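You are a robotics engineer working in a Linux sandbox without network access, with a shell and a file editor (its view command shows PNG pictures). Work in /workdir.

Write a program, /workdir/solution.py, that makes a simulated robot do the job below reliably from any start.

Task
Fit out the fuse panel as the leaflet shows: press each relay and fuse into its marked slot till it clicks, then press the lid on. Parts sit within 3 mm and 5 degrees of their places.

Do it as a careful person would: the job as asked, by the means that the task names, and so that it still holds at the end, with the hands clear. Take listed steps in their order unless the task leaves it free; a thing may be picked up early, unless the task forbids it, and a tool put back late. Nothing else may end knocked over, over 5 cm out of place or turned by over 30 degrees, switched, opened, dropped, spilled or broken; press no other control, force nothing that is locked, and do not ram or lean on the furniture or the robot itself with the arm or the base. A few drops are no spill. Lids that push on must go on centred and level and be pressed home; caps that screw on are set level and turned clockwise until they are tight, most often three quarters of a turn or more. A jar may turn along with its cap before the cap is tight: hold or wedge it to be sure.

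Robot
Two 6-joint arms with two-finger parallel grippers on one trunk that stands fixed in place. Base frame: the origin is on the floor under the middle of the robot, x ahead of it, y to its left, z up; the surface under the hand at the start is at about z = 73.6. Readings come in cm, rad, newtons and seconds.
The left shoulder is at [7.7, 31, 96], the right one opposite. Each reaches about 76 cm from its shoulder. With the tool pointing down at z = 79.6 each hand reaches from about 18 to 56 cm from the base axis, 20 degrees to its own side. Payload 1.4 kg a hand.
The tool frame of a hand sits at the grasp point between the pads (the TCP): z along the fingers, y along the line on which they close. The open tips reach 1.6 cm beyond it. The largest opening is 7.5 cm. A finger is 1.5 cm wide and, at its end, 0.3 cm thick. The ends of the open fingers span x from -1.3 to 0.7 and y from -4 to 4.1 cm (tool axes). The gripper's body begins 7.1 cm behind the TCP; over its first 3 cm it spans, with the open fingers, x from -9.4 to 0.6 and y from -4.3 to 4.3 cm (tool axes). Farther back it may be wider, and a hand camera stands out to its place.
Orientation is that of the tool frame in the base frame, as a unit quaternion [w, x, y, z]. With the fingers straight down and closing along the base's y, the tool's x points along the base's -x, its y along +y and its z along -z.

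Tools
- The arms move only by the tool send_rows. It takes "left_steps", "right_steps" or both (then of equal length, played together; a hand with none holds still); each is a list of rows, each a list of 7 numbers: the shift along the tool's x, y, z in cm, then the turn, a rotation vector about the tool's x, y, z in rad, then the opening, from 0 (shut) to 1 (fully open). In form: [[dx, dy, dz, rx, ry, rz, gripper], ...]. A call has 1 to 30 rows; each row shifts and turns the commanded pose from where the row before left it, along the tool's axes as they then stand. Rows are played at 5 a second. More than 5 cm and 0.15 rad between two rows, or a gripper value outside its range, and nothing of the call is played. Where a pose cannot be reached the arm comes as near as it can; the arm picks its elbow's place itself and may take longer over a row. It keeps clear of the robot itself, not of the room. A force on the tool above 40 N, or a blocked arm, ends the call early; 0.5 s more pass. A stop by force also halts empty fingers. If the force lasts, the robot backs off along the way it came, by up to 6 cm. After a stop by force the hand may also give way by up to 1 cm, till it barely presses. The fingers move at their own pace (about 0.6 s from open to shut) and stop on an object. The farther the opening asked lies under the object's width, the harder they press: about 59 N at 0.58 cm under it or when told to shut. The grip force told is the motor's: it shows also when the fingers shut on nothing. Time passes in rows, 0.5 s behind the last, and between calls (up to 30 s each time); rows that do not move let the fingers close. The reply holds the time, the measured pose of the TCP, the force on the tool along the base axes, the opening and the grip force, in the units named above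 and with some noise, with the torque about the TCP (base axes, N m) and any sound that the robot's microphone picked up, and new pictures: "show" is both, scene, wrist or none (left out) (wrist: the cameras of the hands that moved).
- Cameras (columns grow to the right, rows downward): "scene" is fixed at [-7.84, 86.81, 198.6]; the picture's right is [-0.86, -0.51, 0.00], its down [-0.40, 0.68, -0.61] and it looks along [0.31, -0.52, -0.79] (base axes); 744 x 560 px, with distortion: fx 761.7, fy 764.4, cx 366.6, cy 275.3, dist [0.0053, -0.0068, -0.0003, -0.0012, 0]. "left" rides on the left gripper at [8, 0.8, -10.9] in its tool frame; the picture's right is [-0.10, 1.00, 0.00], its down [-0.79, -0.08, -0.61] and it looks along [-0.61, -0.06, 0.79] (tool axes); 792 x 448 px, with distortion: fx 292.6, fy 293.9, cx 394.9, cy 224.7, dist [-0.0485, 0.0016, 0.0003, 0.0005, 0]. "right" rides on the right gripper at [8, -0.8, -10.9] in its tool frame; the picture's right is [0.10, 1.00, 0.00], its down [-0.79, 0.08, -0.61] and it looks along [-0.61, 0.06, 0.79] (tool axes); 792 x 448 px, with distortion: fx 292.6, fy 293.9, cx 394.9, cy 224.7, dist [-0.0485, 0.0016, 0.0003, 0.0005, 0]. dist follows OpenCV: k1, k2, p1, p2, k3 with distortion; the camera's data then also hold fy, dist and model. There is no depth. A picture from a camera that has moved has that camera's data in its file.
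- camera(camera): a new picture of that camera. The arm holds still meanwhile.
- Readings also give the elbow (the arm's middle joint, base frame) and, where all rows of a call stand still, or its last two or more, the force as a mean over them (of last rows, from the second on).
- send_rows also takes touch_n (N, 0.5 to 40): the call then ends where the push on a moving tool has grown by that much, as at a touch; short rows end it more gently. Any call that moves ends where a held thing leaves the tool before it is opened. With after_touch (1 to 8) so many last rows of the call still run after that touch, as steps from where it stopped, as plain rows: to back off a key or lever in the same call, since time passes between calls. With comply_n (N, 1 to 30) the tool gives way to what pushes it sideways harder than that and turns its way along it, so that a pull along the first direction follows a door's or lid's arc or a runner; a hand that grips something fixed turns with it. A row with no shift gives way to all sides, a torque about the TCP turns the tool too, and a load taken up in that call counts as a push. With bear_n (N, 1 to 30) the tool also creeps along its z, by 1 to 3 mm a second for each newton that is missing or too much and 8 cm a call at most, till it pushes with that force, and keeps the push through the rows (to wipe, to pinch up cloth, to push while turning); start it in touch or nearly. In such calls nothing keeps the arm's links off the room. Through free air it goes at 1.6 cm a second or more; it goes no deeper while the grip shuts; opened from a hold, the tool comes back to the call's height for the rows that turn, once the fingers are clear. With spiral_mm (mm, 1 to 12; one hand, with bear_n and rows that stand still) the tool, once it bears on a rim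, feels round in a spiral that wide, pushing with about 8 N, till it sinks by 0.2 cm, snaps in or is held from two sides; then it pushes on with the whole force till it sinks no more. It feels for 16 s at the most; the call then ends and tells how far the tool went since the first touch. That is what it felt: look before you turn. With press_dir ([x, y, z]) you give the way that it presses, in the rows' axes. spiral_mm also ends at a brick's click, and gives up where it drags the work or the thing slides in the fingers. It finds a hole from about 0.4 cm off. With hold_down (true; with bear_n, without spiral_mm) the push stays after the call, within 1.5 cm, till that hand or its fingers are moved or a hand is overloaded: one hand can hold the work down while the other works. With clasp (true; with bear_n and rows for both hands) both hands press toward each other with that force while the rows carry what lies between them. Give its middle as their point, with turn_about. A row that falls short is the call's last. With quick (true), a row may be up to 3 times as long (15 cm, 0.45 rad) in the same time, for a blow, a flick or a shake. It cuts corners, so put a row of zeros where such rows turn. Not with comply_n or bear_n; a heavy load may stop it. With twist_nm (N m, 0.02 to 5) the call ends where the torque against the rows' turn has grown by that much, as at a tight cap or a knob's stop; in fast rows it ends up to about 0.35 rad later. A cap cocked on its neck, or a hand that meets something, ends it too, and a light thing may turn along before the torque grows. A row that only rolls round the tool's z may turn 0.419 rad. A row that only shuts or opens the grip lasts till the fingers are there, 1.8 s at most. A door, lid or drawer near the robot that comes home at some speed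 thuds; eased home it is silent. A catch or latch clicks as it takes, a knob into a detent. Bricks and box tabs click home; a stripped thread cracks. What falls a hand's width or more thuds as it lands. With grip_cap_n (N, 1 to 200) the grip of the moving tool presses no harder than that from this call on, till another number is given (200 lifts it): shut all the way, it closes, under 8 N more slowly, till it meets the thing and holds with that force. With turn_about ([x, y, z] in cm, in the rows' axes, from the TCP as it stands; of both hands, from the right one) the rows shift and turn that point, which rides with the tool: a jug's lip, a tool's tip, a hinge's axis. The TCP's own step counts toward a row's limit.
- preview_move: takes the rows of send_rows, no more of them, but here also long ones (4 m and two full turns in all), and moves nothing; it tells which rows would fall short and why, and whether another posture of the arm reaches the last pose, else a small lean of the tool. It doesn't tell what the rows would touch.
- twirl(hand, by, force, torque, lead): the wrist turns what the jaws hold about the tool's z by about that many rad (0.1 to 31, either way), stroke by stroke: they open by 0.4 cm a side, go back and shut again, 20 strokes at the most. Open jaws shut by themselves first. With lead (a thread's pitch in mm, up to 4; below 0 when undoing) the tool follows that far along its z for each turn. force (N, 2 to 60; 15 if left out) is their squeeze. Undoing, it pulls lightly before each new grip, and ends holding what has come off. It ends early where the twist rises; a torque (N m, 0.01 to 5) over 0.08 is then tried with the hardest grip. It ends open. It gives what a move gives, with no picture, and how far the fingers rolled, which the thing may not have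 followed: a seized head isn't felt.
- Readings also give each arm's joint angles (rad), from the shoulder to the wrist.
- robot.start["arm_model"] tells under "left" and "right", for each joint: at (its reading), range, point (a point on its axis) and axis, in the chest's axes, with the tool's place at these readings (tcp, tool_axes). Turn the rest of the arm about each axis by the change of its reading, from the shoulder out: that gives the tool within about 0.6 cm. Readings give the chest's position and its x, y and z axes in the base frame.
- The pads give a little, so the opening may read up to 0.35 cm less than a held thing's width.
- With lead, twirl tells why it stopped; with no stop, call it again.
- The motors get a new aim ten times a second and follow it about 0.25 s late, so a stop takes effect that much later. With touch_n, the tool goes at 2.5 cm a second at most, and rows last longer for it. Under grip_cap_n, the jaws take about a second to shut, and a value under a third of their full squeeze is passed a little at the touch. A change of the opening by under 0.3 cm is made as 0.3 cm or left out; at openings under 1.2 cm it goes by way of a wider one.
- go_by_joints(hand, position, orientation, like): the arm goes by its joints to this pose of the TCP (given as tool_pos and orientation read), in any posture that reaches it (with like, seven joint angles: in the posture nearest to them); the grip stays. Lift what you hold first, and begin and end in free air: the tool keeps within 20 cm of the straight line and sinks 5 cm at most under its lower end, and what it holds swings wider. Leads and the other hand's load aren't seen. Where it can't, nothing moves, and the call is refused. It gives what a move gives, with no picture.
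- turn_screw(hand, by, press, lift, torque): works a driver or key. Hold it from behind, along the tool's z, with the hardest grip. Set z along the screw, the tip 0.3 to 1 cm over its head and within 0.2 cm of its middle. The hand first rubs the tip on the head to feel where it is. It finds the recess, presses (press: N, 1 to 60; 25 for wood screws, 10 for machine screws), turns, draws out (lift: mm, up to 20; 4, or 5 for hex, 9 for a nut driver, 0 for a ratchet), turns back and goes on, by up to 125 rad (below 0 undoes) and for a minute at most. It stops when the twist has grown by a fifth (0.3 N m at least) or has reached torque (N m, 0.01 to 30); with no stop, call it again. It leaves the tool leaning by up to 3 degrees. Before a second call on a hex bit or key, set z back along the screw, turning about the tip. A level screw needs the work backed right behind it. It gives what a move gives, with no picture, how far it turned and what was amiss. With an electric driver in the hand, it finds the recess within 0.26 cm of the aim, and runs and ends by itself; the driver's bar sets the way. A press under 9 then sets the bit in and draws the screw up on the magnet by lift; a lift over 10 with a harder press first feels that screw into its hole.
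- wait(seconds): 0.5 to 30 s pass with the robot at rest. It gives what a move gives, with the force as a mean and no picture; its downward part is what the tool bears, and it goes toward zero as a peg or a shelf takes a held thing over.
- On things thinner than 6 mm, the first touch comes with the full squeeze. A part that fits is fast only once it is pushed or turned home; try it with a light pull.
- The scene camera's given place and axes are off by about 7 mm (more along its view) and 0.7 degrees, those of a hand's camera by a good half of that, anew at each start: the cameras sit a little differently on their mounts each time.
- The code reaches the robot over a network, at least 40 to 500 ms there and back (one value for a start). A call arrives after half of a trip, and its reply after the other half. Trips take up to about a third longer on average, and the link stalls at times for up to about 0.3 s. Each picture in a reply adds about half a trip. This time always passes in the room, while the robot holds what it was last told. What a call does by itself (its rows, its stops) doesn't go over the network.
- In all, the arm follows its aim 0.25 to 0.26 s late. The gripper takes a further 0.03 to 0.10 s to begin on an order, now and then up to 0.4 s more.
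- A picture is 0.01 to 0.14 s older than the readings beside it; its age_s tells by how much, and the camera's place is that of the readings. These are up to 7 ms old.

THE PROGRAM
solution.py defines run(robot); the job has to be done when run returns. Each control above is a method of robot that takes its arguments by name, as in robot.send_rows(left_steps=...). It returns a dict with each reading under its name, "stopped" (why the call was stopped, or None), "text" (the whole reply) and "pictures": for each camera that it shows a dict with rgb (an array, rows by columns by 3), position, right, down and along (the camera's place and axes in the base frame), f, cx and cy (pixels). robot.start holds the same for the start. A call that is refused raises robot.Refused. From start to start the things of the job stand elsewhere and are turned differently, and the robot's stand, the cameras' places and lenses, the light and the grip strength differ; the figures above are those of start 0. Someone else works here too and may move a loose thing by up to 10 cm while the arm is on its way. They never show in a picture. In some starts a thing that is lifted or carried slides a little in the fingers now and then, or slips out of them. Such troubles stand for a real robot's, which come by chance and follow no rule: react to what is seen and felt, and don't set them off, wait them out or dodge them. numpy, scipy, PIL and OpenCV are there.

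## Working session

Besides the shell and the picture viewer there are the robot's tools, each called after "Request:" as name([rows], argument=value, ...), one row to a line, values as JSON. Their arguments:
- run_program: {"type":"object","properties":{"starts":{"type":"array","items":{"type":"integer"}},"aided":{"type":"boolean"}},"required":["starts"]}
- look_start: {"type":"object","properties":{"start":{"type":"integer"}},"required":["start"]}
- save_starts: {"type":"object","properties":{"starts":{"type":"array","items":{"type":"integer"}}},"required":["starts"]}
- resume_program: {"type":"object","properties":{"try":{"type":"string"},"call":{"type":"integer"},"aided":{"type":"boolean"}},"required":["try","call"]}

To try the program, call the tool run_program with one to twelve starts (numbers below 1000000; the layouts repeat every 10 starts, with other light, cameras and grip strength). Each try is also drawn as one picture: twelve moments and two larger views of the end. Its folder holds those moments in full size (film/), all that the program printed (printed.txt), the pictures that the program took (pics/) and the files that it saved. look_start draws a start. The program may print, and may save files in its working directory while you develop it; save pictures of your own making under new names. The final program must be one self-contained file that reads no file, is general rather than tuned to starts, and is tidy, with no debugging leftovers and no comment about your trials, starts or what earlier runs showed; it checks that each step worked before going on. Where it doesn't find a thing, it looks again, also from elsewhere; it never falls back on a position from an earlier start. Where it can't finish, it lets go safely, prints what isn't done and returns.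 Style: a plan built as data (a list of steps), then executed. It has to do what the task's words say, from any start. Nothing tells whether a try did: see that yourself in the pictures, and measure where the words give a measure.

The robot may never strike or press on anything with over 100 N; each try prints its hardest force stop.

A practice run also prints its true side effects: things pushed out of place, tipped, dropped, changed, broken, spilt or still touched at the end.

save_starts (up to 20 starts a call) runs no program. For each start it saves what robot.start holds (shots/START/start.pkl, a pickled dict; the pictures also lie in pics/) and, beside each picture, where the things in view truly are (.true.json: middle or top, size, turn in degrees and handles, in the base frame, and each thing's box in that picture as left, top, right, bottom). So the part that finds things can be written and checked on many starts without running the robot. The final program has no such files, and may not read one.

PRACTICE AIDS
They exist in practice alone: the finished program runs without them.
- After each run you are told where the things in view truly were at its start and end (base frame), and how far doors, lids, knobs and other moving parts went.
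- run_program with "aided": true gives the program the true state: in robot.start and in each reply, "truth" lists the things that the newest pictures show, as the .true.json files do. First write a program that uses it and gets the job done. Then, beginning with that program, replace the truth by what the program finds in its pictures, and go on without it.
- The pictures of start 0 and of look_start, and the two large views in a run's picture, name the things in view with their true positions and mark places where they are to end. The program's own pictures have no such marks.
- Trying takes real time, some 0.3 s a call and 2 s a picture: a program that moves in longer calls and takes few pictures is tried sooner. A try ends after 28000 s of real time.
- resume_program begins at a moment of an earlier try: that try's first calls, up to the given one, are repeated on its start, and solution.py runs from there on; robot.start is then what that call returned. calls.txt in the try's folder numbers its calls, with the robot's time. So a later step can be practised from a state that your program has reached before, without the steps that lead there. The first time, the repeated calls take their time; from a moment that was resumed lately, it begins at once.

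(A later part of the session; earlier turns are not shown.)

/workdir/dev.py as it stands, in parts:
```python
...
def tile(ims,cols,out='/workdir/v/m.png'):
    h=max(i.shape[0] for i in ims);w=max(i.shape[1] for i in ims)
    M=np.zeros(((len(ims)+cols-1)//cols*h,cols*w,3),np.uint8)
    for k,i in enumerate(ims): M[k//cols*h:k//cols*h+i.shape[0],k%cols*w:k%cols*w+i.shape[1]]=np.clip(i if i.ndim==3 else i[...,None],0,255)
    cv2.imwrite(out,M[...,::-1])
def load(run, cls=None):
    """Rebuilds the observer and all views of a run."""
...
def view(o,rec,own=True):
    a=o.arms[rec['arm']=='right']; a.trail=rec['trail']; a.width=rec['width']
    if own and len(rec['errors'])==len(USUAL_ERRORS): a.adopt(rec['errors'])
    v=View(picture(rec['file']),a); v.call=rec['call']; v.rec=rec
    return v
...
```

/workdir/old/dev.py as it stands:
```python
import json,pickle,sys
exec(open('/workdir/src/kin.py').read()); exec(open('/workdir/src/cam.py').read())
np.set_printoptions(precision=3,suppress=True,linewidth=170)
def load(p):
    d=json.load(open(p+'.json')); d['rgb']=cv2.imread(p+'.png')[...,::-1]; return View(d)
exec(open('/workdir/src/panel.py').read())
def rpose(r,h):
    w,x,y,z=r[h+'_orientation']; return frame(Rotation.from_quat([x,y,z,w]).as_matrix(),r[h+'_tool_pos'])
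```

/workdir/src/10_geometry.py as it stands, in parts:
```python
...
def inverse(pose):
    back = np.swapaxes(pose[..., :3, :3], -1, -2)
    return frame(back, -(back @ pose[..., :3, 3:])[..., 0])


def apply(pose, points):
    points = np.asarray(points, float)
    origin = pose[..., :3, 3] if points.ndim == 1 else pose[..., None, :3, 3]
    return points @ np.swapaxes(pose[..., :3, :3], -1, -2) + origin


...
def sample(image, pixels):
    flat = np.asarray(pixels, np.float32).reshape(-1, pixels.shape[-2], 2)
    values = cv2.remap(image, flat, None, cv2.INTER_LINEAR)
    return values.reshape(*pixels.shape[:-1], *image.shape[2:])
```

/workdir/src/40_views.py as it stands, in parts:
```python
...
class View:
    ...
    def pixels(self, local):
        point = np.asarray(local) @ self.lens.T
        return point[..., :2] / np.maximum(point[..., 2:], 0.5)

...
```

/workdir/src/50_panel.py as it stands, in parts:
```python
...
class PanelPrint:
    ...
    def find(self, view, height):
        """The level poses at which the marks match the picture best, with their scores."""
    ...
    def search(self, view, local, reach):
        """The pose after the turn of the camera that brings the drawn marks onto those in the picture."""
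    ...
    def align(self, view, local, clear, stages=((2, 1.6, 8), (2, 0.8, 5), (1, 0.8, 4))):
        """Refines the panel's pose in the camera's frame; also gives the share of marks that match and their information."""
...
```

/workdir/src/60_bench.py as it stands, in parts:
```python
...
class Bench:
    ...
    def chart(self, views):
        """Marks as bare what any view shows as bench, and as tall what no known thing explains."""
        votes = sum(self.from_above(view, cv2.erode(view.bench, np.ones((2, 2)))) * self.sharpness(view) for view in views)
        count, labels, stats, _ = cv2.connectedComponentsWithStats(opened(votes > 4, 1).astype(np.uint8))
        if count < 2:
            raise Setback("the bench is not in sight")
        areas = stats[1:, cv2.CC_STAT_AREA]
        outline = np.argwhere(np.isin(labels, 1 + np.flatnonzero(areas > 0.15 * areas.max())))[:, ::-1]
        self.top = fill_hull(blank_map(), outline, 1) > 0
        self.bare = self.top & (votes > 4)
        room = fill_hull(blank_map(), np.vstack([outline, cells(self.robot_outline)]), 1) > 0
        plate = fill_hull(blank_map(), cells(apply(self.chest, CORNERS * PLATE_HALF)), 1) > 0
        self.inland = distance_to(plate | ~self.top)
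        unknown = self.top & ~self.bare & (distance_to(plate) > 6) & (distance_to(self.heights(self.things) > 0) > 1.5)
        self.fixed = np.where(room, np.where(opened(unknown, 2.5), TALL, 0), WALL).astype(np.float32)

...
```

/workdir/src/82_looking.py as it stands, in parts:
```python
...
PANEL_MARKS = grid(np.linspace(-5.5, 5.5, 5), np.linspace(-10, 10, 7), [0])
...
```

```bash
cd /workdir && cat src/80_moving.py src/82_looking.py src/zz_dev.py dev.py t2.py build.py ex8.py
```

```text
# ---------------------------------------------------------------- moving about

BENCH_UNDER_CHEST = 22.0


class Mover:
    """Takes the hands from place to place, clear of everything known."""

    def __init__(self, robot):
        self.robot = robot
        chest = frame(np.transpose(robot.start["chest axes"]), robot.start["chest position"])
        self.arms = [Arm(robot, name, chest) for name in ("left", "right")]
        self.random = np.random.default_rng(0)
        hands = [apply(arm.pose, CORNERS * 12) for arm in self.arms]
        self.bench = Bench(chest[2, 3] - BENCH_UNDER_CHEST, chest, hands)
        self.parking = {arm: self.drawn_in(arm, arm.joints[0]) for arm in self.arms}

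    def drawn_in(self, arm, swing):
        place = arm.kin.base * [1, 1, 0] + 19 * heading(swing) + (self.bench.level + 28) * UP
        return arm.kin.solve(frame(tool_axes(swing, 0.0), place))

    def partner(self, arm):
        return self.arms[arm is self.arms[0]]

    def partner_balls(self, arm, parked=True):
        other = self.partner(arm)
        posture = self.parking[other] if parked else other.posture
        centres, radii = other.balls(posture, other.opening)
        hand = apply(other.kin.forward(posture), [[0, 0, -2], [-4.4, 0, -8], [7, 0, -11.5]])
        return np.vstack([hand, centres[radii > 3.5]]), np.append([6, 7.5, 4], radii[radii > 3.5])

    def park(self, arm):
        if np.abs(arm.posture - self.parking[arm]).max() > 0.1:
            self.travel(arm, self.parking[arm], alone=False)

    def route(self, arm, goal, obstacles):
        """Postures that lead to the goal: up, across by way of a free posture, and down."""
        kin, start = arm.kin, arm.posture
        other = self.partner_balls(arm, parked=False)
        ends = kin.forward(np.array([start, goal]))
        lifted = kin.solve(raised(ends[:, None], np.array([0, 3, 6, 10, 15, 22])))
        first, last = np.repeat(lifted[0], 6, axis=0), np.tile(lifted[1], (6, 1))
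        best = (np.inf, np.inf, None)
        for spread in (0, 0.15, 0.15, 0.3, 0.3, 0.3, 0.3, 0.5, 0.5, 0.5, 0.5, 0.5, 0.7, 0.7, 0.7, 0.7):
            middle = (first + last) / 2 + spread * self.random.normal(size=first.shape)
            inner = [kin.within(posture, 0.12) for posture in (first, middle, last)]
            corners = np.array(np.broadcast_arrays(start, *inner, goal))
            way = np.vstack([np.linspace(a, b, n) for a, b, n in zip(corners, corners[1:], (6, 16, 16, 6))])
            tool = kin.forward(way)
            centres, radii = arm.balls(way, arm.width)
            room = np.minimum(obstacles.clearance(arm, way, max(arm.width, arm.opening), other),
                              (centres[..., 2] - radii).min(axis=-1) - self.bench.level)
            cost = np.abs(np.diff(corners, axis=0) * [1.5, 1.5, 1, 1, 1, 0.7]).max(axis=-1).sum(axis=0)
            if arm.load:
                load = apply(tool @ arm.hold, arm.load.shape.points)
                gaps = [obstacles.distance(load), obstacles.trunk_distance(load), load[..., 2] - self.bench.level]
                room = np.minimum(room, np.min(gaps, axis=(0, -1)))
                cost += 3 * (look_up(self.bench.inland, tool[..., :3, 3]) < 6).mean(axis=0)
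            moved = [length(centres - centres[end]).min(axis=-1) for end in (0, -1)]
            wanted = np.minimum(np.minimum(room[0] + 0.25 * moved[0], room[-1] + 0.25 * moved[1]) - 0.2, 2.5)
            lack = np.maximum(wanted - room, 0).max(axis=0)
            cost += 4 * lack + 20 * np.maximum(np.minimum(wanted, 0.8) - room, 0).max(axis=0)
            choice = cost.argmin()
            if cost[choice] < best[0]:
                best = cost[choice], lack[choice], corners[1:, choice]
            if best[1] < 0.3:
                break
        if best[1] > 2:
            raise Setback(f"the {arm.name} arm has no free way")
        return best[2]

    def travel(self, arm, goal, beside=None, alone=True, **options):
        if alone:
            self.park(self.partner(arm))
        postures = self.route(arm, goal, self.bench.without(arm.load, beside))
        arm.follow(arm.reading_at(postures), **options)
# ---------------------------------------------------------------- looking

SIGHTING_NOISE = np.array([0.04, 0.04, 0.06, 0.0016, 0.0016, 0.0016])
PANEL_MARKS = grid(np.linspace(-5.5, 5.5, 5), np.linspace(-10, 10, 7), [0])


class Observer(Mover):
    """Finds the things on the bench, and learns the arms' errors from pictures of the panel."""

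    def __init__(self, robot):
        super().__init__(robot)
        self.views = [arm.look() for arm in self.arms]
        self.open_view = dict(zip(self.arms, self.views))
        self.layout = LEAFLET
        self.marks = PanelPrint(self.layout)
        self.panel = None

    def look_from(self, arm, posture, alone=True):
        arm.opening = FULL_OPENING
        self.travel(arm, posture, alone=alone, still=1, show="wrist")
        return arm.look()

    def find_panel(self):
        for lean, yaws, offsets in ((0.7, (-0.7, 0.0, 0.7), (0,)), (0.4, (1.1, 0.35, -0.35, -1.1), (-6, -3, 0, 3, 6))):
            for arm, yaw in product(self.arms, yaws):
                pose = frame(tool_axes(yaw, lean))
                wrist = arm.kin.base + 24 * heading(arm.kin.rest[0]) + 24 * UP
                posture = arm.kin.solve(shifted(pose, wrist - apply(pose, arm.kin.wrist)))
                if arm.kin.margin(posture) > 0.05 and abs(yaw - posture[0]) < 1.3:
                    self.views.append(self.look_from(arm, posture, alone=False))
            guesses = [(score, pose, view) for view, offset in product(self.views, offsets)
                       for score, pose in self.marks.find(view, self.bench.level + PANEL_HEIGHT + offset)]
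            for _, pose, view in sorted(guesses, key=lambda guess: -guess[0])[:6]:
                if self.sight(view, pose, 12):
                    self.panel = Thing("panel", PANEL, pose)
                    self.bench.things.append(self.panel)
                    return self.take_in([], 70)
        raise Setback("the panel is not in sight")

    def sight(self, view, pose, reach):
        """Measures the panel's pose in the view's camera, if enough of it shows within reach pixels of the guess."""
        local, view.sighting = inverse(view.pose) @ pose, None
        if sample(view.clear, view.pixels(apply(local, PANEL_MARKS))).mean() > 0.6:
            local = self.marks.search(view, local, reach) if reach else local
            local, share, information = self.marks.align(view, local, view.clear)
            if share > 0.7 and (not reach or sample(view.clear, view.pixels(apply(local, PANEL_MARKS))).mean() > 0.84):
                spread = np.linalg.inv(information + 1e-3 * np.eye(6)) + np.diag(SIGHTING_NOISE ** 2)
                view.sighting = local, np.linalg.inv(np.linalg.cholesky(spread))
        return view.sighting is not None

    def take_in(self, views, reach):
        """Adds views to the calibration and the chart. Sightings that disagree with the rest are made again."""
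        self.views += views
        for view in self.views:
            if not view.sighting:
                self.sight(view, self.panel.pose, reach)
        self.calibrate()
        for view in self.views:
            if not view.sighting or length((view.pose @ view.sighting[0])[:3, 3] - self.panel.place) > 0.5:
                self.sight(view, self.panel.pose, 0)
        self.calibrate()
        self.bench.chart(self.views)

    def calibrate(self):
        """Finds the arms' errors and the panel's pose that agree best with all sightings."""
        groups = []
        for arm in self.arms:
            seen = [(view.joints, view.trail, *view.sighting) for view in self.views if view.arm is arm and view.sighting]
            groups.append([np.array(column) for column in zip(*seen)])

        def misfit(values):
            terms = [values[4:]]
            for arm, group, errors in zip(self.arms, groups, USUAL_ERRORS + values[4:].reshape(2, -1) * ERROR_SPREAD):
                if group:
                    joints, trail, local, weight = group
                    off = difference(level_pose(values[3], values[:3]), arm.camera(joints, trail, errors) @ local)
                    off = (weight @ off[..., None])[..., 0]
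                    terms.append((off / (1 + (off ** 2).sum(axis=1, keepdims=True) / 25) ** 0.4).ravel())
            return np.concatenate(terms)

        first = np.concatenate([self.panel.place, rotvec(self.panel.pose)[2:], 
                                *((arm.errors - USUAL_ERRORS) / ERROR_SPREAD for arm in self.arms)])
        values = least_squares(misfit, first, x_scale="jac", max_nfev=40).x
        self.panel.pose = level_pose(values[3], values[:3])
        self.bench.level = values[2] - PANEL_HEIGHT
        for arm, errors in zip(self.arms, USUAL_ERRORS + values[4:].reshape(2, -1) * ERROR_SPREAD):
            arm.adopt(errors)
        for view in self.views:
            view.correct()

    def vantages(self, arm, heights, count=5000):
        """Postures of all sorts that keep the hand well clear, at the given heights over the bench."""
        draw = self.random.uniform
        swing = draw(-2.1, 2.1, count)
        place = arm.kin.base * [1, 1, 0] + draw(10, 62, (count, 1)) * heading(swing)
        pose = frame(tool_axes(swing + draw(-1.9, 1.9, count), draw(-0.8, 1.0, count)), place)
        pose = raised(pose @ frame(rot(np.outer(draw(-0.25, 0.25, count), [1, 0, 0]))), self.bench.level + draw(*heights, count))
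        postures = arm.kin.solve(pose)
        postures = postures[arm.kin.margin(postures) > 0.16]
        return postures[self.bench.without().clearance(arm, postures, FULL_OPENING, self.partner_balls(arm)) > 3.5]

    def visibility(self, arm, postures, points):
        """How many pixels a level square cm at each point would get, and how steeply it would be seen."""
        view, cameras = self.open_view[arm], arm.kin.forward(postures) @ arm.mount
        local = apply(inverse(cameras), points)
        shown = sample(cv2.erode(view.clear, np.ones((15, 15)), borderValue=0), view.pixels(local)) * (local[..., 2] > 8)
        rays = cameras[:, None, :3, 3] - points
        plate = apply(self.bench.chest, PLATE_CENTRE) + PLATE_HALF * UP
        crossing = points + rays * (plate[2] - points[:, 2:]) / rays[..., 2:]
        shown = shown * np.any(np.abs(crossing - plate)[..., :2] > PLATE_HALF[:2], axis=-1)
        steep = rays[..., 2] / length(rays)
        return shown * steep * (view.lens[0, 0] / length(rays)) ** 2, steep

    def visit(self, stops):
        """Takes a picture at each (arm, posture), always going on to the nearest."""
        stops, views = list(stops), []
        while stops:
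            last = views[-1].arm if views else None
            ways = [np.abs(posture - arm.posture).max() + 9 * (arm is not last) for arm, posture in stops]
            arm, posture = stops.pop(int(np.argmin(ways)))
            try:
                views.append(self.look_from(arm, posture))
            except Setback:
                continue
        return views

    def scan(self, points, count, heights=(20, 36)):
        """Pictures that together show the points from above and from different sides."""
        stops, worth, eyes = [], [], []
        for arm in self.arms:
            postures = self.vantages(arm, heights)[:500]
            if len(postures):
                density, steep = self.visibility(arm, postures, points)
                stops += [(arm, posture) for posture in postures]
                worth.append(np.sqrt(np.minimum(density / 120, 1)) * steep)
                eyes.append(apply(arm.kin.forward(postures), arm.mount[:3, 3]))
        if not stops:
            raise Setback("there is no room to look around")
        worth, eyes, need, chosen = np.vstack(worth), np.vstack(eyes), np.ones(len(points)), []
        for _ in range(count):
            best = np.argmax(worth ** 2 @ need)
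            chosen.append(stops[best])
            need *= 1 - 0.85 * worth[best] ** 2
            worth *= np.minimum(length(eyes - eyes[best]) / 14, 1)[:, None]
        return self.visit(chosen)

    def bench_points(self):
        points = apply(self.panel.pose, grid(np.arange(-32, 25, 4), np.arange(-60, 61, 4), [-PANEL_HEIGHT]))
        return points[look_up(self.bench.top, points)]

    def survey(self):
        self.take_in(self.scan(self.bench_points(), 9), 40)

    def learn_errors(self):
        """Looks at the panel from those postures that tell the most about each arm."""
        stops = []
        for arm in self.arms:
            postures = self.vantages(arm, (9, 26), 20000)
            density = self.visibility(arm, postures, apply(self.panel.pose, PANEL_MARKS))[0]
            worth = np.minimum(density.mean(axis=1) / 130, 1) * ((density > 0).mean(axis=1) > 0.8)
            order = np.argsort(-worth)[:300]
            postures, worth = postures[order], worth[order]
            seen = [inverse(arm.camera(postures, 0, arm.errors + errors)) @ self.panel.pose
                    for errors in np.vstack([0 * ERROR_SPREAD, 0.01 * np.diag(ERROR_SPREAD)])]
            slopes = np.stack([difference(seen[0], other) * 100 / SIGHTING_NOISE for other in seen[1:]], axis=-1)
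            gains = np.swapaxes(slopes, 1, 2) @ slopes * worth[:, None, None] ** 3
            known = np.eye(len(ERROR_SPREAD))
            for _ in range(9):
                best = np.linalg.slogdet(known + gains)[1].argmax()
                known = known + gains[best]
                gains[best] = 0
                stops.append((arm, postures[best]))
        self.take_in(self.visit(stops), 40)
# ---- DEV
cv2.setNumThreads(1)
import pickle, time, traceback, functools
np.set_printoptions(precision=2, suppress=True, linewidth=220)
LOGF = open('log.txt', 'w')
CALLS = []
def log(*a): print(f'[{len(CALLS)} {CALLS[-1][1].get("clock", 0) if CALLS else 0:.0f}s]', *a, file=LOGF, flush=True)
class Spy:
    def __init__(s, robot): s.r = robot; s.start = robot.start; s.Refused = robot.Refused
    def send_rows(s, **kw):
        r = s.r.send_rows(**kw)
        CALLS.append((kw, {k: v for k, v in r.items() if k != 'pictures'}))
        extra = [l for l in r['text'].split('\n') if not l.startswith(('left_', 'right_', 'chest', 'clock', 'left joints', 'right joints'))]
        if r['stopped'] or extra: log('  !!', r['stopped'], extra)
        return r
    def __getattr__(s, n): return getattr(s.r, n)
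VIEWS = []; MOVES = []
def after(cls, name):
    def deco(f):
        old = getattr(cls, name)
        @functools.wraps(old)
        def new(*a, **k):
            r = old(*a, **k)
            try: f(r, *a, **k)
            except Exception: log('hook', traceback.format_exc())
            return r
        setattr(cls, name, new)
    return deco
@after(View, '__init__')
def _(r, v, picture, arm):
    v.call = len(CALLS)
    VIEWS.append(dict(call=v.call, arm=arm.name, trail=v.trail, width=v.width, errors=arm.errors.copy(), load=arm.load and arm.load.kind, hold=arm.hold))
@after(Arm, 'play')
def _(r, arm, commands, **k): MOVES.append((len(CALLS), arm.name, np.array(commands), arm.joints))
@after(Observer, 'sight')
def _(r, s, v, pose, reach): log('sight', v.call, v.arm.name, r and difference(pose, v.pose @ v.sighting[0]) * [1, 1, 1, 57, 57, 57])
@after(Observer, 'calibrate')
def _(r, s):
    off = np.array([difference(s.panel.pose, v.pose @ v.sighting[0]) for v in s.views if v.sighting]) * [1, 1, 1, 57, 57, 57]
    log('calib', len(off), s.panel.place, np.degrees(rotvec(s.panel.pose)[2:]), 'rms', np.sqrt((off ** 2).mean(0)))
    for a in s.arms: log('    ', a.errors[:6] * 57.3, a.errors[6:9], a.errors[9:12] * 57.3, (a.errors[12:18] * 1e3).round(1), (a.errors[18:] * 1e3).round(1))
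@after(Setback, '__init__')
def _(r, e, *a): log('SETBACK', *a)
real_run = run
def run(robot):
    t = time.time()
    try: real_run(Spy(robot))
    except Exception: log(traceback.format_exc()); print(traceback.format_exc()[-400:])
    log('real', time.time() - t, 'cpu', time.process_time(), 'MB', __import__('resource').getrusage(0).ru_maxrss >> 10)
    pickle.dump(dict(start=robot.start, calls=CALLS, views=VIEWS, moves=MOVES), open('log.pkl', 'wb'))
import os
os.environ['OMP_NUM_THREADS']=os.environ['OPENBLAS_NUM_THREADS']='1'
import json,pickle,sys,glob,time
for f in sorted(glob.glob('/workdir/src/[0-9]*.py')): exec(compile(open(f).read(),f,'exec'))
np.set_printoptions(precision=2,suppress=True,linewidth=200)
def picture(p):
    d=json.load(open(p+'.json')); d['rgb']=cv2.imread(p+'.png')[...,::-1]; return d
class Fake:
    def __init__(s,start): s.start=start
def shot(n): return Fake(pickle.load(open(f'/workdir/shots/{n}/start.pkl','rb')))
def tile(ims,cols,out='/workdir/v/m.png'):
    h=max(i.shape[0] for i in ims);w=max(i.shape[1] for i in ims)
    M=np.zeros(((len(ims)+cols-1)//cols*h,cols*w,3),np.uint8)
    for k,i in enumerate(ims): M[k//cols*h:k//cols*h+i.shape[0],k%cols*w:k%cols*w+i.shape[1]]=np.clip(i if i.ndim==3 else i[...,None],0,255)
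    cv2.imwrite(out,M[...,::-1])
def load(run, cls=None):
    """Rebuilds the observer and all views of a run."""
    d=pickle.load(open(f'/workdir/runs/{run}/log.pkl','rb'))
    o=(cls or Observer)(Fake(d['start'])); o.d=d; o.run=run
    fs=sorted((f for f in glob.glob(f'/workdir/runs/{run}/pics/*.png') if 'scene' not in f),key=lambda f:(int(f.split('/')[-1].split('_')[0]),f))
    k=-1;last=None
    for rec in d['views']:
        if (rec['call'],rec['arm'])!=last:
            k+=1;last=rec['call'],rec['arm']
            pos=(d['calls'][rec['call']-1][1] if rec['call'] else d['start'])[rec['arm']+'_tool_pos']
            def ok(f):
                j=json.load(open(f[:-4]+'.json')); return rec['arm'] in f and length((camera_pose(j)@inverse(o.arms[rec['arm']=='right'].nominal_mount))[:3,3]-pos)<.1
            while k<len(fs) and not ok(fs[k]): k+=1
        rec['file']=fs[k][:-4] if k<len(fs) else None
    return o
def view(o,rec,own=True):
    a=o.arms[rec['arm']=='right']; a.trail=rec['trail']; a.width=rec['width']
    if own and len(rec['errors'])==len(USUAL_ERRORS): a.adopt(rec['errors'])
    v=View(picture(rec['file']),a); v.call=rec['call']; v.rec=rec
    return v
def truth(o,upto=None):
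    T={}
    for r in [o.d['start']]+[c[1] for c in o.d['calls'][:upto]]:
        for t in r.get('truth',[]): T[(t['name'],*t['centre'])]=t
    return list(T.values())
from dev import *
from multiprocessing import Pool
cv2.setNumThreads(1)
def f(run):
    t=time.time();o=load(run); V=[view(o,r) for r in o.d['views']]
    g=sorted([(s,p,v) for v in V[:14] for s,p in o.marks.find(v,78)],key=lambda x:-x[0])
    for s,p,v in g:
        if o.sight(v,p,12): break
    o.panel=Thing('panel',PANEL,p); o.bench.things.append(o.panel); o.views=V[:14]
    o.take_in([],70)
    for v in V[14:]: v.correct()
    o.take_in(V[14:],40)
    off=np.array([difference(o.panel.pose,v.pose@v.sighting[0]) for v in V if v.sighting])*[1,1,1,57,57,57]
    print(run,[round(x[0]) for x in g[:6]],round(s),len(off),o.panel.place,np.sqrt((off**2).mean(0)),o.bench.level-min(t['foot_top_z'][0] for t in truth(o)),time.time()-t,flush=True)
    return run,(o.panel.pose,[a.errors for a in o.arms])
with Pool(2) as p: pickle.dump(dict(p.map(f,[d.split('/')[1] for d in sorted(glob.glob('runs/01[01]_*/log.pkl'))])),open('v/calib.pkl','wb'))
import sys,glob
files=[f for f in sorted(glob.glob('/workdir/src/[0-9]*.py'))]+[a for a in sys.argv[1:] if a.endswith('.py')]
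if 'dev' in sys.argv: files.append('/workdir/src/zz_dev.py')
s='\n\n\n'.join(open(f).read().strip('\n') for f in files)+'\n'
compile(s,'solution.py','exec'); open('/workdir/solution.py','w').write(s); print(len(s.splitlines()),'lines')
def run(robot):
    o = Observer(robot)
    o.find_panel(); o.survey(); o.learn_errors()
```

```bash
cd /workdir && sed -i 's/cv2.erode(view.bench, np.ones((2, 2)))/cv2.erode(benchness(view.rgb), np.ones((2, 2)))/' src/60_bench.py && time python3 t2.py; cat t3.py; cat ed.py; ls runs
```

```text
010_start0 [37, 35, 35, 34, 34, 31] 37 26 [50.5   8.04 77.87] [0.04 0.05 0.04 0.08 0.13 0.05] 0.2656936977596587 16.681179523468018
011_start1 [35, 33, 32, 30, 26, 26] 35 25 [ 51.45 -34.88  79.37] [0.03 0.03 0.03 0.07 0.14 0.05] 0.3736353728827311 16.028321266174316
011_start3 [36, 34, 34, 34, 33, 33] 36 27 [ 48.87 -12.29  77.78] [0.03 0.03 0.03 0.08 0.13 0.06] 0.3836774510864416 16.687984466552734
011_start5 [34, 33, 33, 32, 28, 27] 34 28 [50.72 -4.6  77.36] [0.02 0.03 0.04 0.1  0.13 0.06] 0.06344146960235264 16.25784945487976
011_start4 [37, 36, 36, 35, 35, 33] 37 27 [32.23 55.67 79.04] [0.04 0.04 0.04 0.08 0.15 0.08] 0.3398182265438692 15.862693309783936
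011_start6 [36, 33, 31, 30, 29, 28] 36 26 [ 49.84 -20.02  77.38] [0.05 0.05 0.04 0.06 0.1  0.07] 0.17971492906853825 15.223573684692383
011_start7 [35, 33, 33, 30, 29, 29] 35 24 [51.42  4.93 77.78] [0.04 0.04 0.05 0.06 0.1  0.05] 0.08086400353342071 14.3883638381958
011_start8 [27, 24, 22, 20, 19, 19] 27 19 [66.89 -1.85 78.84] [0.05 0.05 0.05 0.05 0.09 0.1 ] 0.44200787906760297 13.82858419418335
from dev import *
from multiprocessing import Pool
def f(item):
    run,G,E,V=item
    o=load(run); out=[]; groups=[]; tz=min(t['foot_top_z'][0] for t in truth(o))+4
    for a in o.arms:
        R=[(q,tr,*s,a.kin.gravity(q+E[h=='right'][:6])) for h,c,q,tr,s in V if s and h==a.name and length(difference(G,a.camera(q,tr,E[h=='right'])@s[0])[:3])<1.5]
        groups.append([np.array(c) for c in zip(*R)])
    line=run[4:]
    for bias,wid in ((0,.1),(-.1,.1),(.1,.1),(0,.03),(0,.25),(0,.1)):
        def res(p,raw=False):
            T=[];W=[]
            for a,(q,tr,L,w,g),x in zip(o.arms,groups,p[4:].reshape(2,-1)):
                e=x[:24]*ERROR_SPREAD; pl=np.tanh((g+[0,0,0,bias,0,0])/wid)
                C=a.kin.forward(q+e[:6]+e[12:18]*g+e[18:]*(pl-(1-abs(pl))*tr))@a.mount(e)
                S=frame(origin=a.kin.base); C=nudge(S,np.r_[x[24:27]*.3,x[27:29]*.01,0])@inverse(S)@C
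                d=difference(level_pose(p[3],p[:3]),C@L); T.append(d); W.append((w@d[...,None]).ravel())
            return np.vstack(T) if raw else np.concatenate([*W,p[4:]])
        r=least_squares(res,np.r_[G[:3,3],rotvec(G)[2],E[0]/ERROR_SPREAD,[0]*5,E[1]/ERROR_SPREAD,[0]*5],x_scale='jac')
        line+=f' {r.cost:.0f}'
    x=r.x[4:].reshape(2,-1); sd=np.sqrt(np.diag(np.linalg.inv(r.jac.T@r.jac)))[4:].reshape(2,-1)
    for y,s in zip(x,sd): line+=f'\n   base {y[24:27]*.3} {y[27:]*.57} mount {y[6:9]*.4} +-{s[6:9]*.4} {y[9:12]*.46} flex {(y[12:18]*4).round(1)} play {(y[18:24]*8).round(1)}'
    return line
with Pool(2) as p: print(*p.map(f,pickle.load(open('v/sight.pkl','rb'))),sep='\n')
def edit(p,*pairs):
    p='/workdir/src/'+p; s=open(p).read()
    for a,b in pairs:
        assert s.count(a)==1,(p,a,s.count(a)); s=s.replace(a,b)
    open(p,'w').write(s)
def between(p,a,b,new):
    p='/workdir/src/'+p; s=open(p).read()
    assert s.count(a)==1,(p,a,s.count(a)); i=s.index(a); j=s.index(b,i+1) if b else len(s)
    open(p,'w').write(s[:i]+new+s[j:])
002_start1
003_start0
004_start0
004_start10
005_start0
006_start0
007_start0
008_start0
009_start0
010_start0
011_start1
011_start12
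011_start2
011_start3
011_start4
011_start5
011_start6
011_start7
011_start8
011_start9multiprocessing.pool.RemoteTraceback: 
"""
Traceback (most recent call last):
  File "/workdir/t2.py", line 13, in f
    off=np.array([difference(o.panel.pose,v.pose@v.sighting[0]) for v in V if v.sighting])*[1,1,1,57,57,57]
        ~~~~~~~~~~~~~~~~~~~~~~~~~~~~~~~~~~~~~~~~~~~~~~~~~~~~~~~~~~~~~~~~~~~~~~~~~~~~~~~~~~^~~~~~~~~~~~~~~~~
ValueError: operands could not be broadcast together with shapes (0,) (6,) 
"""

The above exception was the direct cause of the following exception:

Traceback (most recent call last):
  File "/workdir/t2.py", line 16, in <module>
    with Pool(2) as p: pickle.dump(dict(p.map(f,[d.split('/')[1] for d in sorted(glob.glob('runs/01[01]_*/log.pkl'))])),open('v/calib.pkl','wb'))
                                        ~~~~~^^^^^^^^^^^^^^^^^^^^^^^^^^^^^^^^^^^^^^^^^^^^^^^^^^^^^^^^^^^^^^^^^^^^^^^^^
ValueError: operands could not be broadcast together with shapes (0,) (6,) 

real	1m22.151s
user	2m24.919s
sys	0m0.620s
```

View /workdir/start0/pics/000_scene.png

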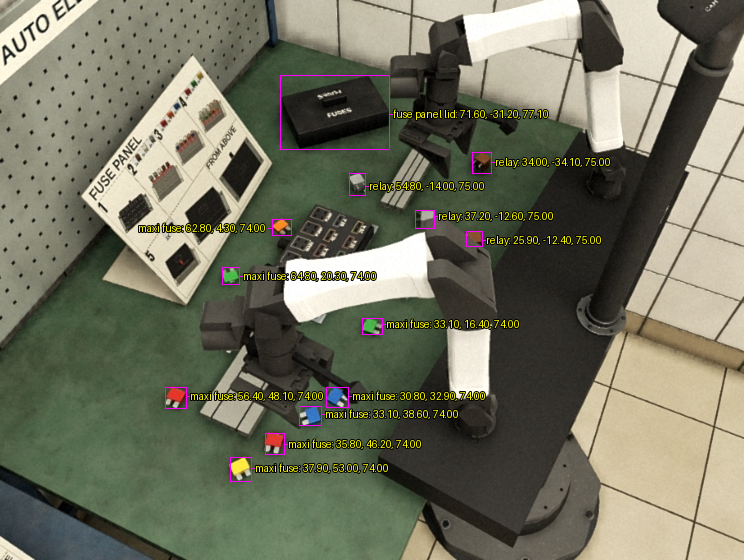

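```bash
cd /workdir && cat > t1.py <<'E'
from dev import *
for run in ('011_start12','011_start2'):
    o=load(run); V=[view(o,r) for r in o.d['views'][:14]]
    g=sorted([(s,p,v) for v in V[:14] for s,p in o.marks.find(v,78)],key=lambda x:-x[0])
    print(run,len(o.d['views']))
    for s,p,v in g[:6]:
        local=inverse(v.pose)@p
        local=o.marks.search(v,local,12); l,share,_=o.marks.align(v,local,v.clear)
        print(round(s),V.index(v),p[:3,3],share,sample(v.clear, v.pixels(apply(l, PANEL_MARKS))).mean())
    if run.endswith('12'): tile([cv2.resize(v.rgb,None,fx=.5,fy=.5) for v in V],3)
E
python3 t1.py; tail -5 runs/011_start12/log.txt
```

```text
011_start12 31
24 11 [64.  10.4 78. ] 0.045249574 0.9714285714285714
21 0 [ 66.4 -10.   78. ] 0.18809804 0.8285714285714286
21 0 [ 66.4 -10.   78. ] 0.1879581 0.8285714285714286
21 2 [62.  29.6 78. ] 0.0 1.0
21 11 [64.  6. 78.] 0.05305107 0.8571428571428571
20 4 [ 63.6 -26.   78. ] 0.29312655 1.0
011_start2 28
29 9 [48.8  4.8 78. ] 0.94802254 0.8285714285714286
29 4 [53.6  5.2 78. ] 0.9538754 1.0
24 2 [47.2  4.4 78. ] 0.9571896 1.0
23 2 [47.2  8.4 78. ] 0.081083775 1.0
22 5 [50.4  6.8 78. ] 0.13744718 0.8285714285714286
22 9 [48.8  8.8 78. ] 0.08041893 0.9714285714285714
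[33 119s] sight 33 right [-0.47 -0.56 -0.25 -0.18 -0.37  0.65]
[33 119s] calib 23 [66.81  0.65 78.66] [0.] rms [0.23 1.15 0.34 1.08 0.34 0.49]
[33 119s]      [-1.96 -2.24  1.32 -5.94  1.07 -3.08] [-0.06 -0.37  0.29] [ 0.14 -0.12 -0.35] [-0.   2.8  2.6 -1.8 -4.7 -0. ] [ 0.6 -2.8  1.6 -1.2  3.5  2.1]
[33 119s]      [-1.63  2.18 -1.47  2.08 -0.57 -0.69] [ 0.58 -0.47 -0.44] [0.88 0.58 0.19] [-0.  -0.1 -0.5  2.8  0.7  0.1] [  1.6   2.7  -1.8 -10.2 -14.3   0.4]
[33 119s] real 233.1316945552826 cpu 26.655573125
```

View /workdir/v/m.png

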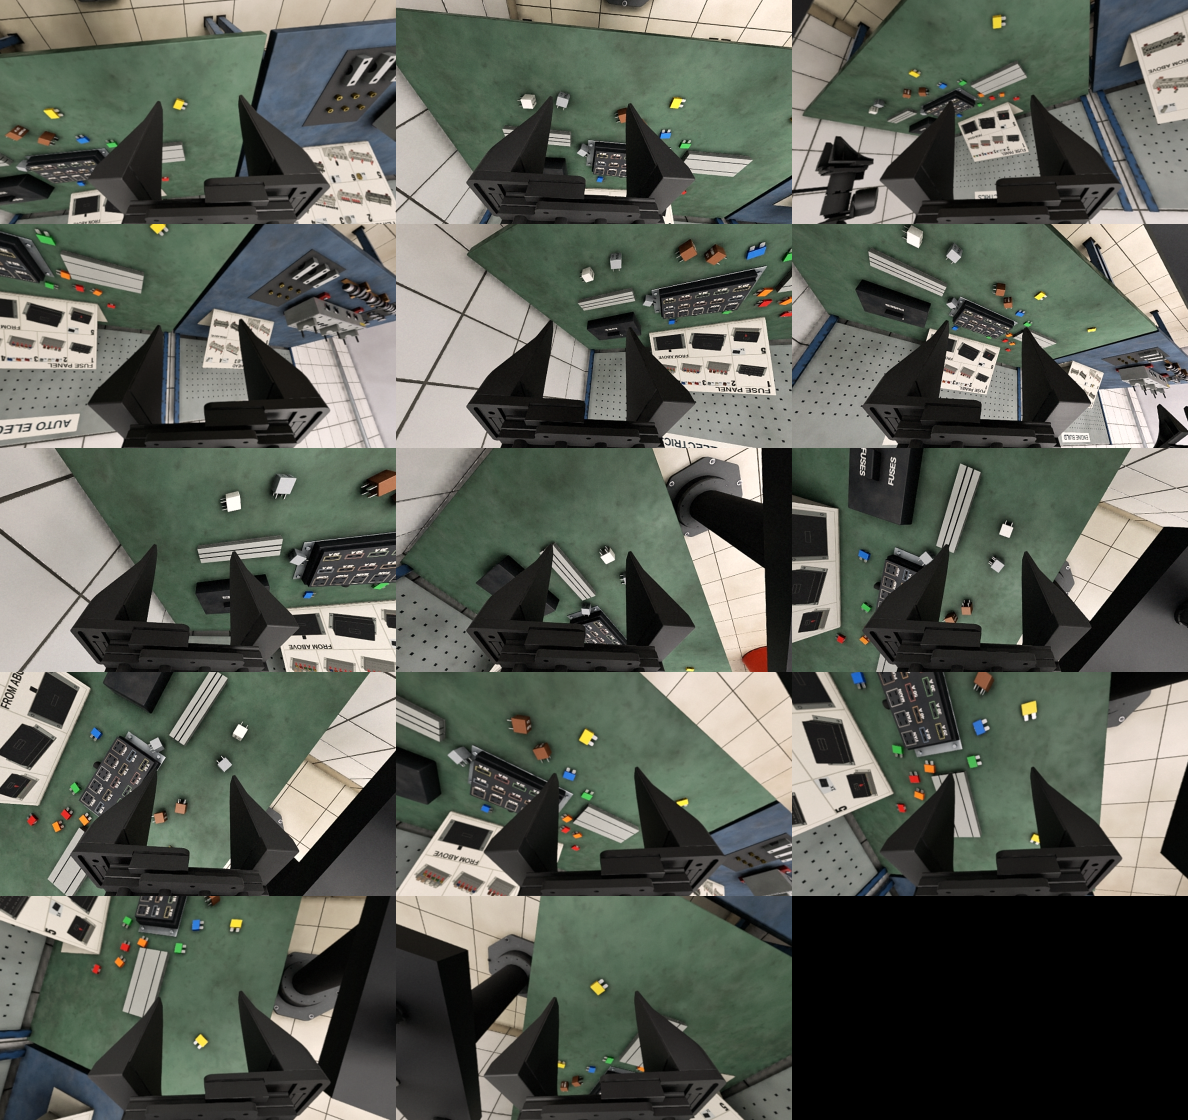

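```bash
cd /workdir && ls runs/005_start0/pics runs/009_start0/pics runs/008_start0/pics | grep png | tr '\n' ' '; cat mont.py
```

```text
000_left.png 000_right.png 000_scene.png 002_left.png 012_left.png 017_left.png 025_left.png 027_left.png 037_left.png 038_left.png 038_scene.png 039_left.png 041_left.png 044_left.png 047_left.png 050_right.png 059_left.png 060_right.png 065_left.png 067_right.png 000_left.png 000_right.png 000_scene.png 002_right.png 005_right.png 011_right.png 012_right.png 015_right.png 017_right.png 020_left.png 027_left.png 029_left.png 039_left.png 047_right.png 048_left.png 052_right.png 054_right.png 059_right.png 060_right.png 065_right.png 072_right.png 075_right.png 077_right.png 079_right.png 080_right.png 086_right.png 089_right.png 089_scene.png 099_left.png 104_left.png 000_left.png 000_right.png 000_scene.png 004_right.png 006_right.png 009_right.png 013_right.png 014_right.png 019_right.png 026_right.png 029_right.png 031_right.png 034_right.png 035_right.png 040_right.png 044_right.png 044_scene.png import sys,cv2,numpy as np
out,cols,sc=sys.argv[1],int(sys.argv[2]),float(sys.argv[3])
ims=[]
for f in sys.argv[4:]:
    flip=f.endswith('@'); f=f.rstrip('@'); crop=None
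    if ':' in f: f,c=f.split(':'); crop=list(map(int,c.split(',')))
    im=cv2.imread(f)
    if crop: im=im[crop[1]:crop[3],crop[0]:crop[2]]
    if flip: im=im[::-1,::-1].copy()
    im=cv2.resize(im,None,fx=sc,fy=sc,interpolation=cv2.INTER_CUBIC if sc>1 else cv2.INTER_AREA)
    cv2.putText(im,f.split('/')[-1][:-4],(3,12),0,0.4,(0,255,255),1)
    ims.append(im)
h=max(i.shape[0] for i in ims);w=max(i.shape[1] for i in ims)
rows=(len(ims)+cols-1)//cols
M=np.zeros((rows*h,cols*w,3),np.uint8)
for k,i in enumerate(ims): M[k//cols*h:k//cols*h+i.shape[0],k%cols*w:k%cols*w+i.shape[1]]=i
cv2.imwrite(out,M)
```

```bash
cd /workdir && A=runs/005_start0/pics; B=runs/009_start0/pics; C=:196,100,596,400; python3 mont.py v/m.png 4 1 $A/012_left.png$C $A/017_left.png$C $A/025_left.png$C $A/027_left.png$C $A/037_left.png$C $A/038_left.png$C $A/041_left.png$C $A/047_left.png$C $B/004_right.png$C $B/006_right.png$C $B/009_right.png$C $B/013_right.png$C $B/019_right.png$C $B/029_right.png$C $B/034_right.png$C $B/044_right.png$C
```

```text
(no output)
```

View /workdir/v/m.png

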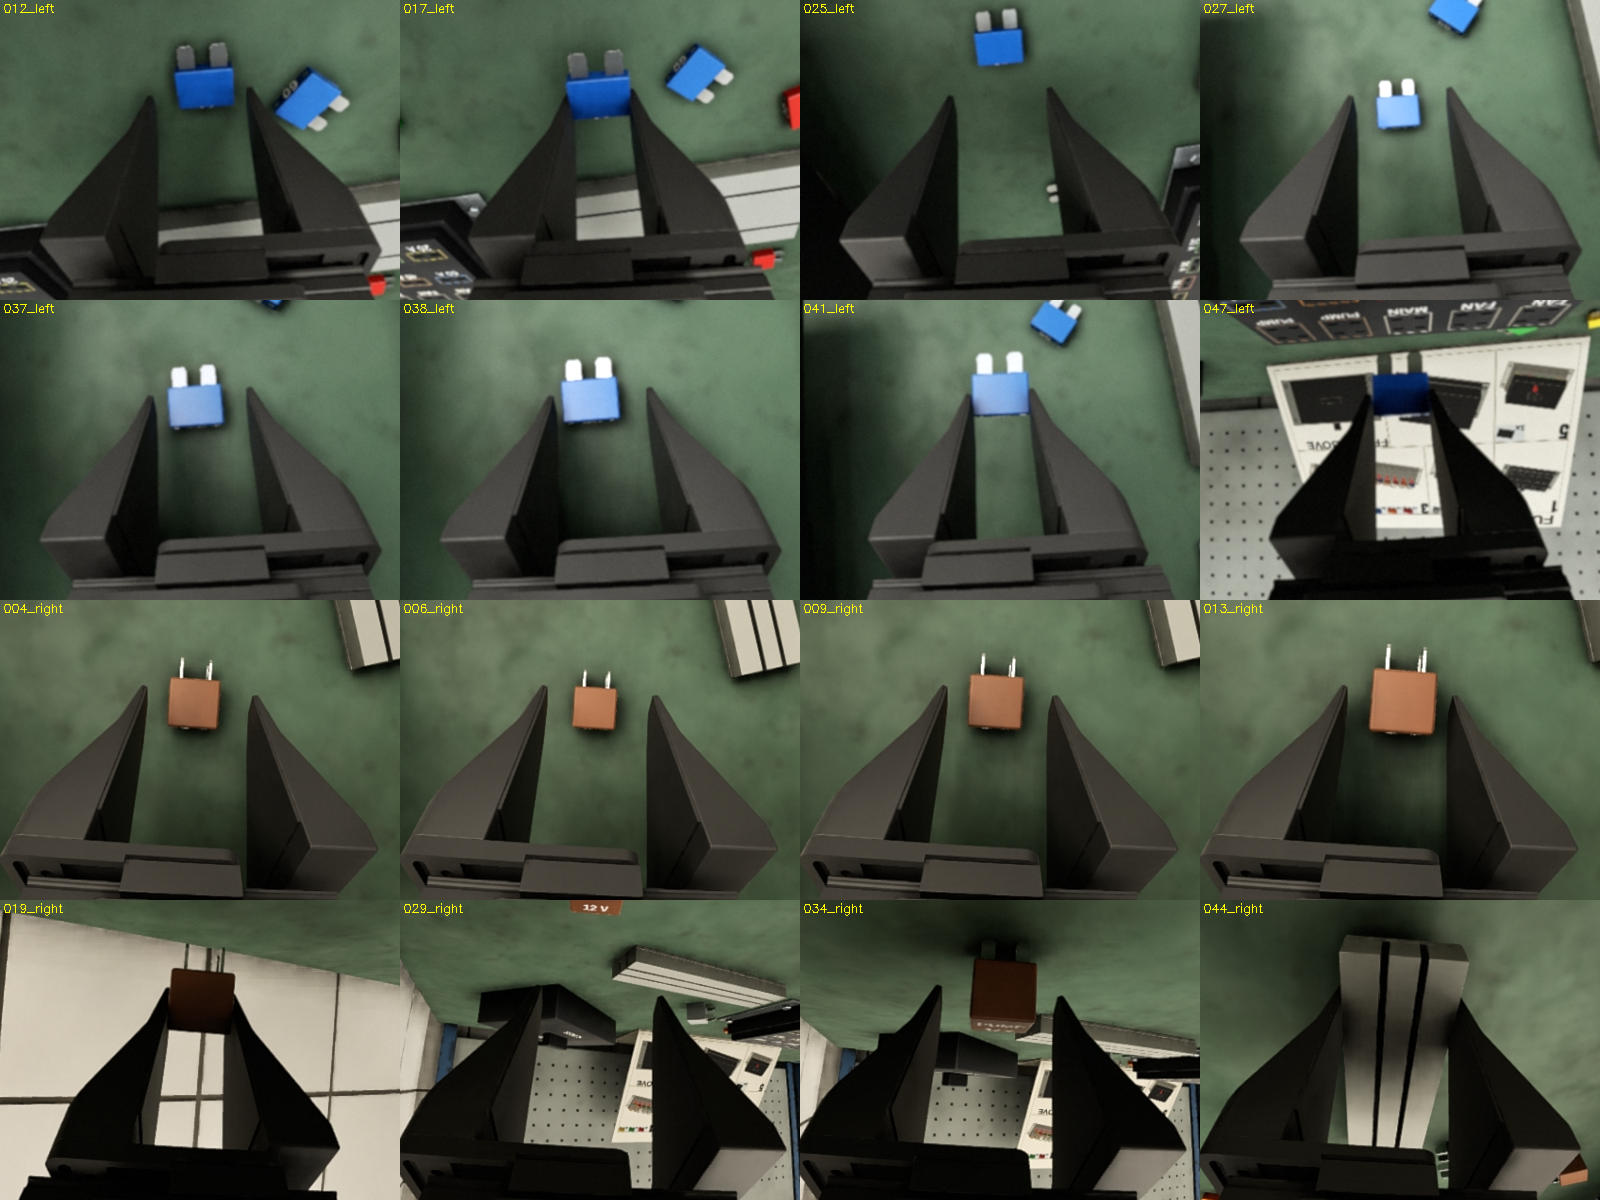

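```bash
cd /workdir && cat > t1.py <<'E'
from dev import *
for run in ('011_start12','011_start8'):
    o=load(run); V=[view(o,r) for r in o.d['views'][:14]]
    g=sorted([(s,p,v) for v in V[:14] for h in (72,75,78,81,84) for s,p in o.marks.find(v,h)],key=lambda x:-x[0])
    print(run,len(o.d['views']))
    for s,p,v in g[:12]:
        local=inverse(v.pose)@p
        local=o.marks.search(v,local,12); l,share,_=o.marks.align(v,local,v.clear)
        print(round(s),V.index(v),p[:3,3],share,sample(v.clear, v.pixels(apply(l, PANEL_MARKS))).mean())
E
time python3 t1.py
```

```text
011_start12 31
33 5 [65.2  3.2 84. ] 0.9279771 1.0
32 4 [63.6  2.8 84. ] 0.93583363 1.0
31 4 [63.6  2.8 84. ] 0.9358495 1.0
30 4 [68.4  4.4 81. ] 0.93582976 1.0
30 5 [65.2  3.2 84. ] 0.92799354 1.0
27 4 [68.4  4.4 81. ] 0.9358193 1.0
26 11 [65.6 10.  75. ] 0.045253377 0.9714285714285714
24 5 [70.  6. 81.] 0.927946 1.0
24 11 [64.  10.4 78. ] 0.045249574 0.9714285714285714
23 9 [66.   4.8 81. ] 0.9434397 0.7428571428571429
23 6 [64.8 -0.8 84. ] 0.9327778 0.7428571428571429
23 10 [66.8 -6.8 75. ] 0.065475106 0.9428571428571428
011_start8 32
29 0 [64.4 -6.8 75. ] 0.9046541 0.7714285714285715
27 7 [66.  -2.8 78. ] 0.9402028 0.8571428571428571
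26 7 [67.6 -4.8 75. ] 0.94019765 0.8571428571428571
24 0 [59.6 -6.4 78. ] 0.17548199 0.9142857142857143
24 1 [64.   3.6 75. ] 0.44088453 0.7142857142857143
23 7 [67.6 -4.8 75. ] 0.9401975 0.8571428571428571
23 0 [ 68.  -11.6  72. ] 0.90718406 0.7714285714285715
22 7 [66.  -3.2 78. ] 0.94020003 0.8571428571428571
22 3 [65.6 28.4 75. ] 0.0 1.0
22 1 [64.   3.6 75. ] 0.41312835 0.7142857142857143
22 0 [ 63.2 -11.6  75. ] 0.1753727 0.9142857142857143
22 1 [68.4  8.4 72. ] 0.46863008 0.7142857142857143
real	0m50.679s
user	0m51.932s
sys	0m0.336s
```

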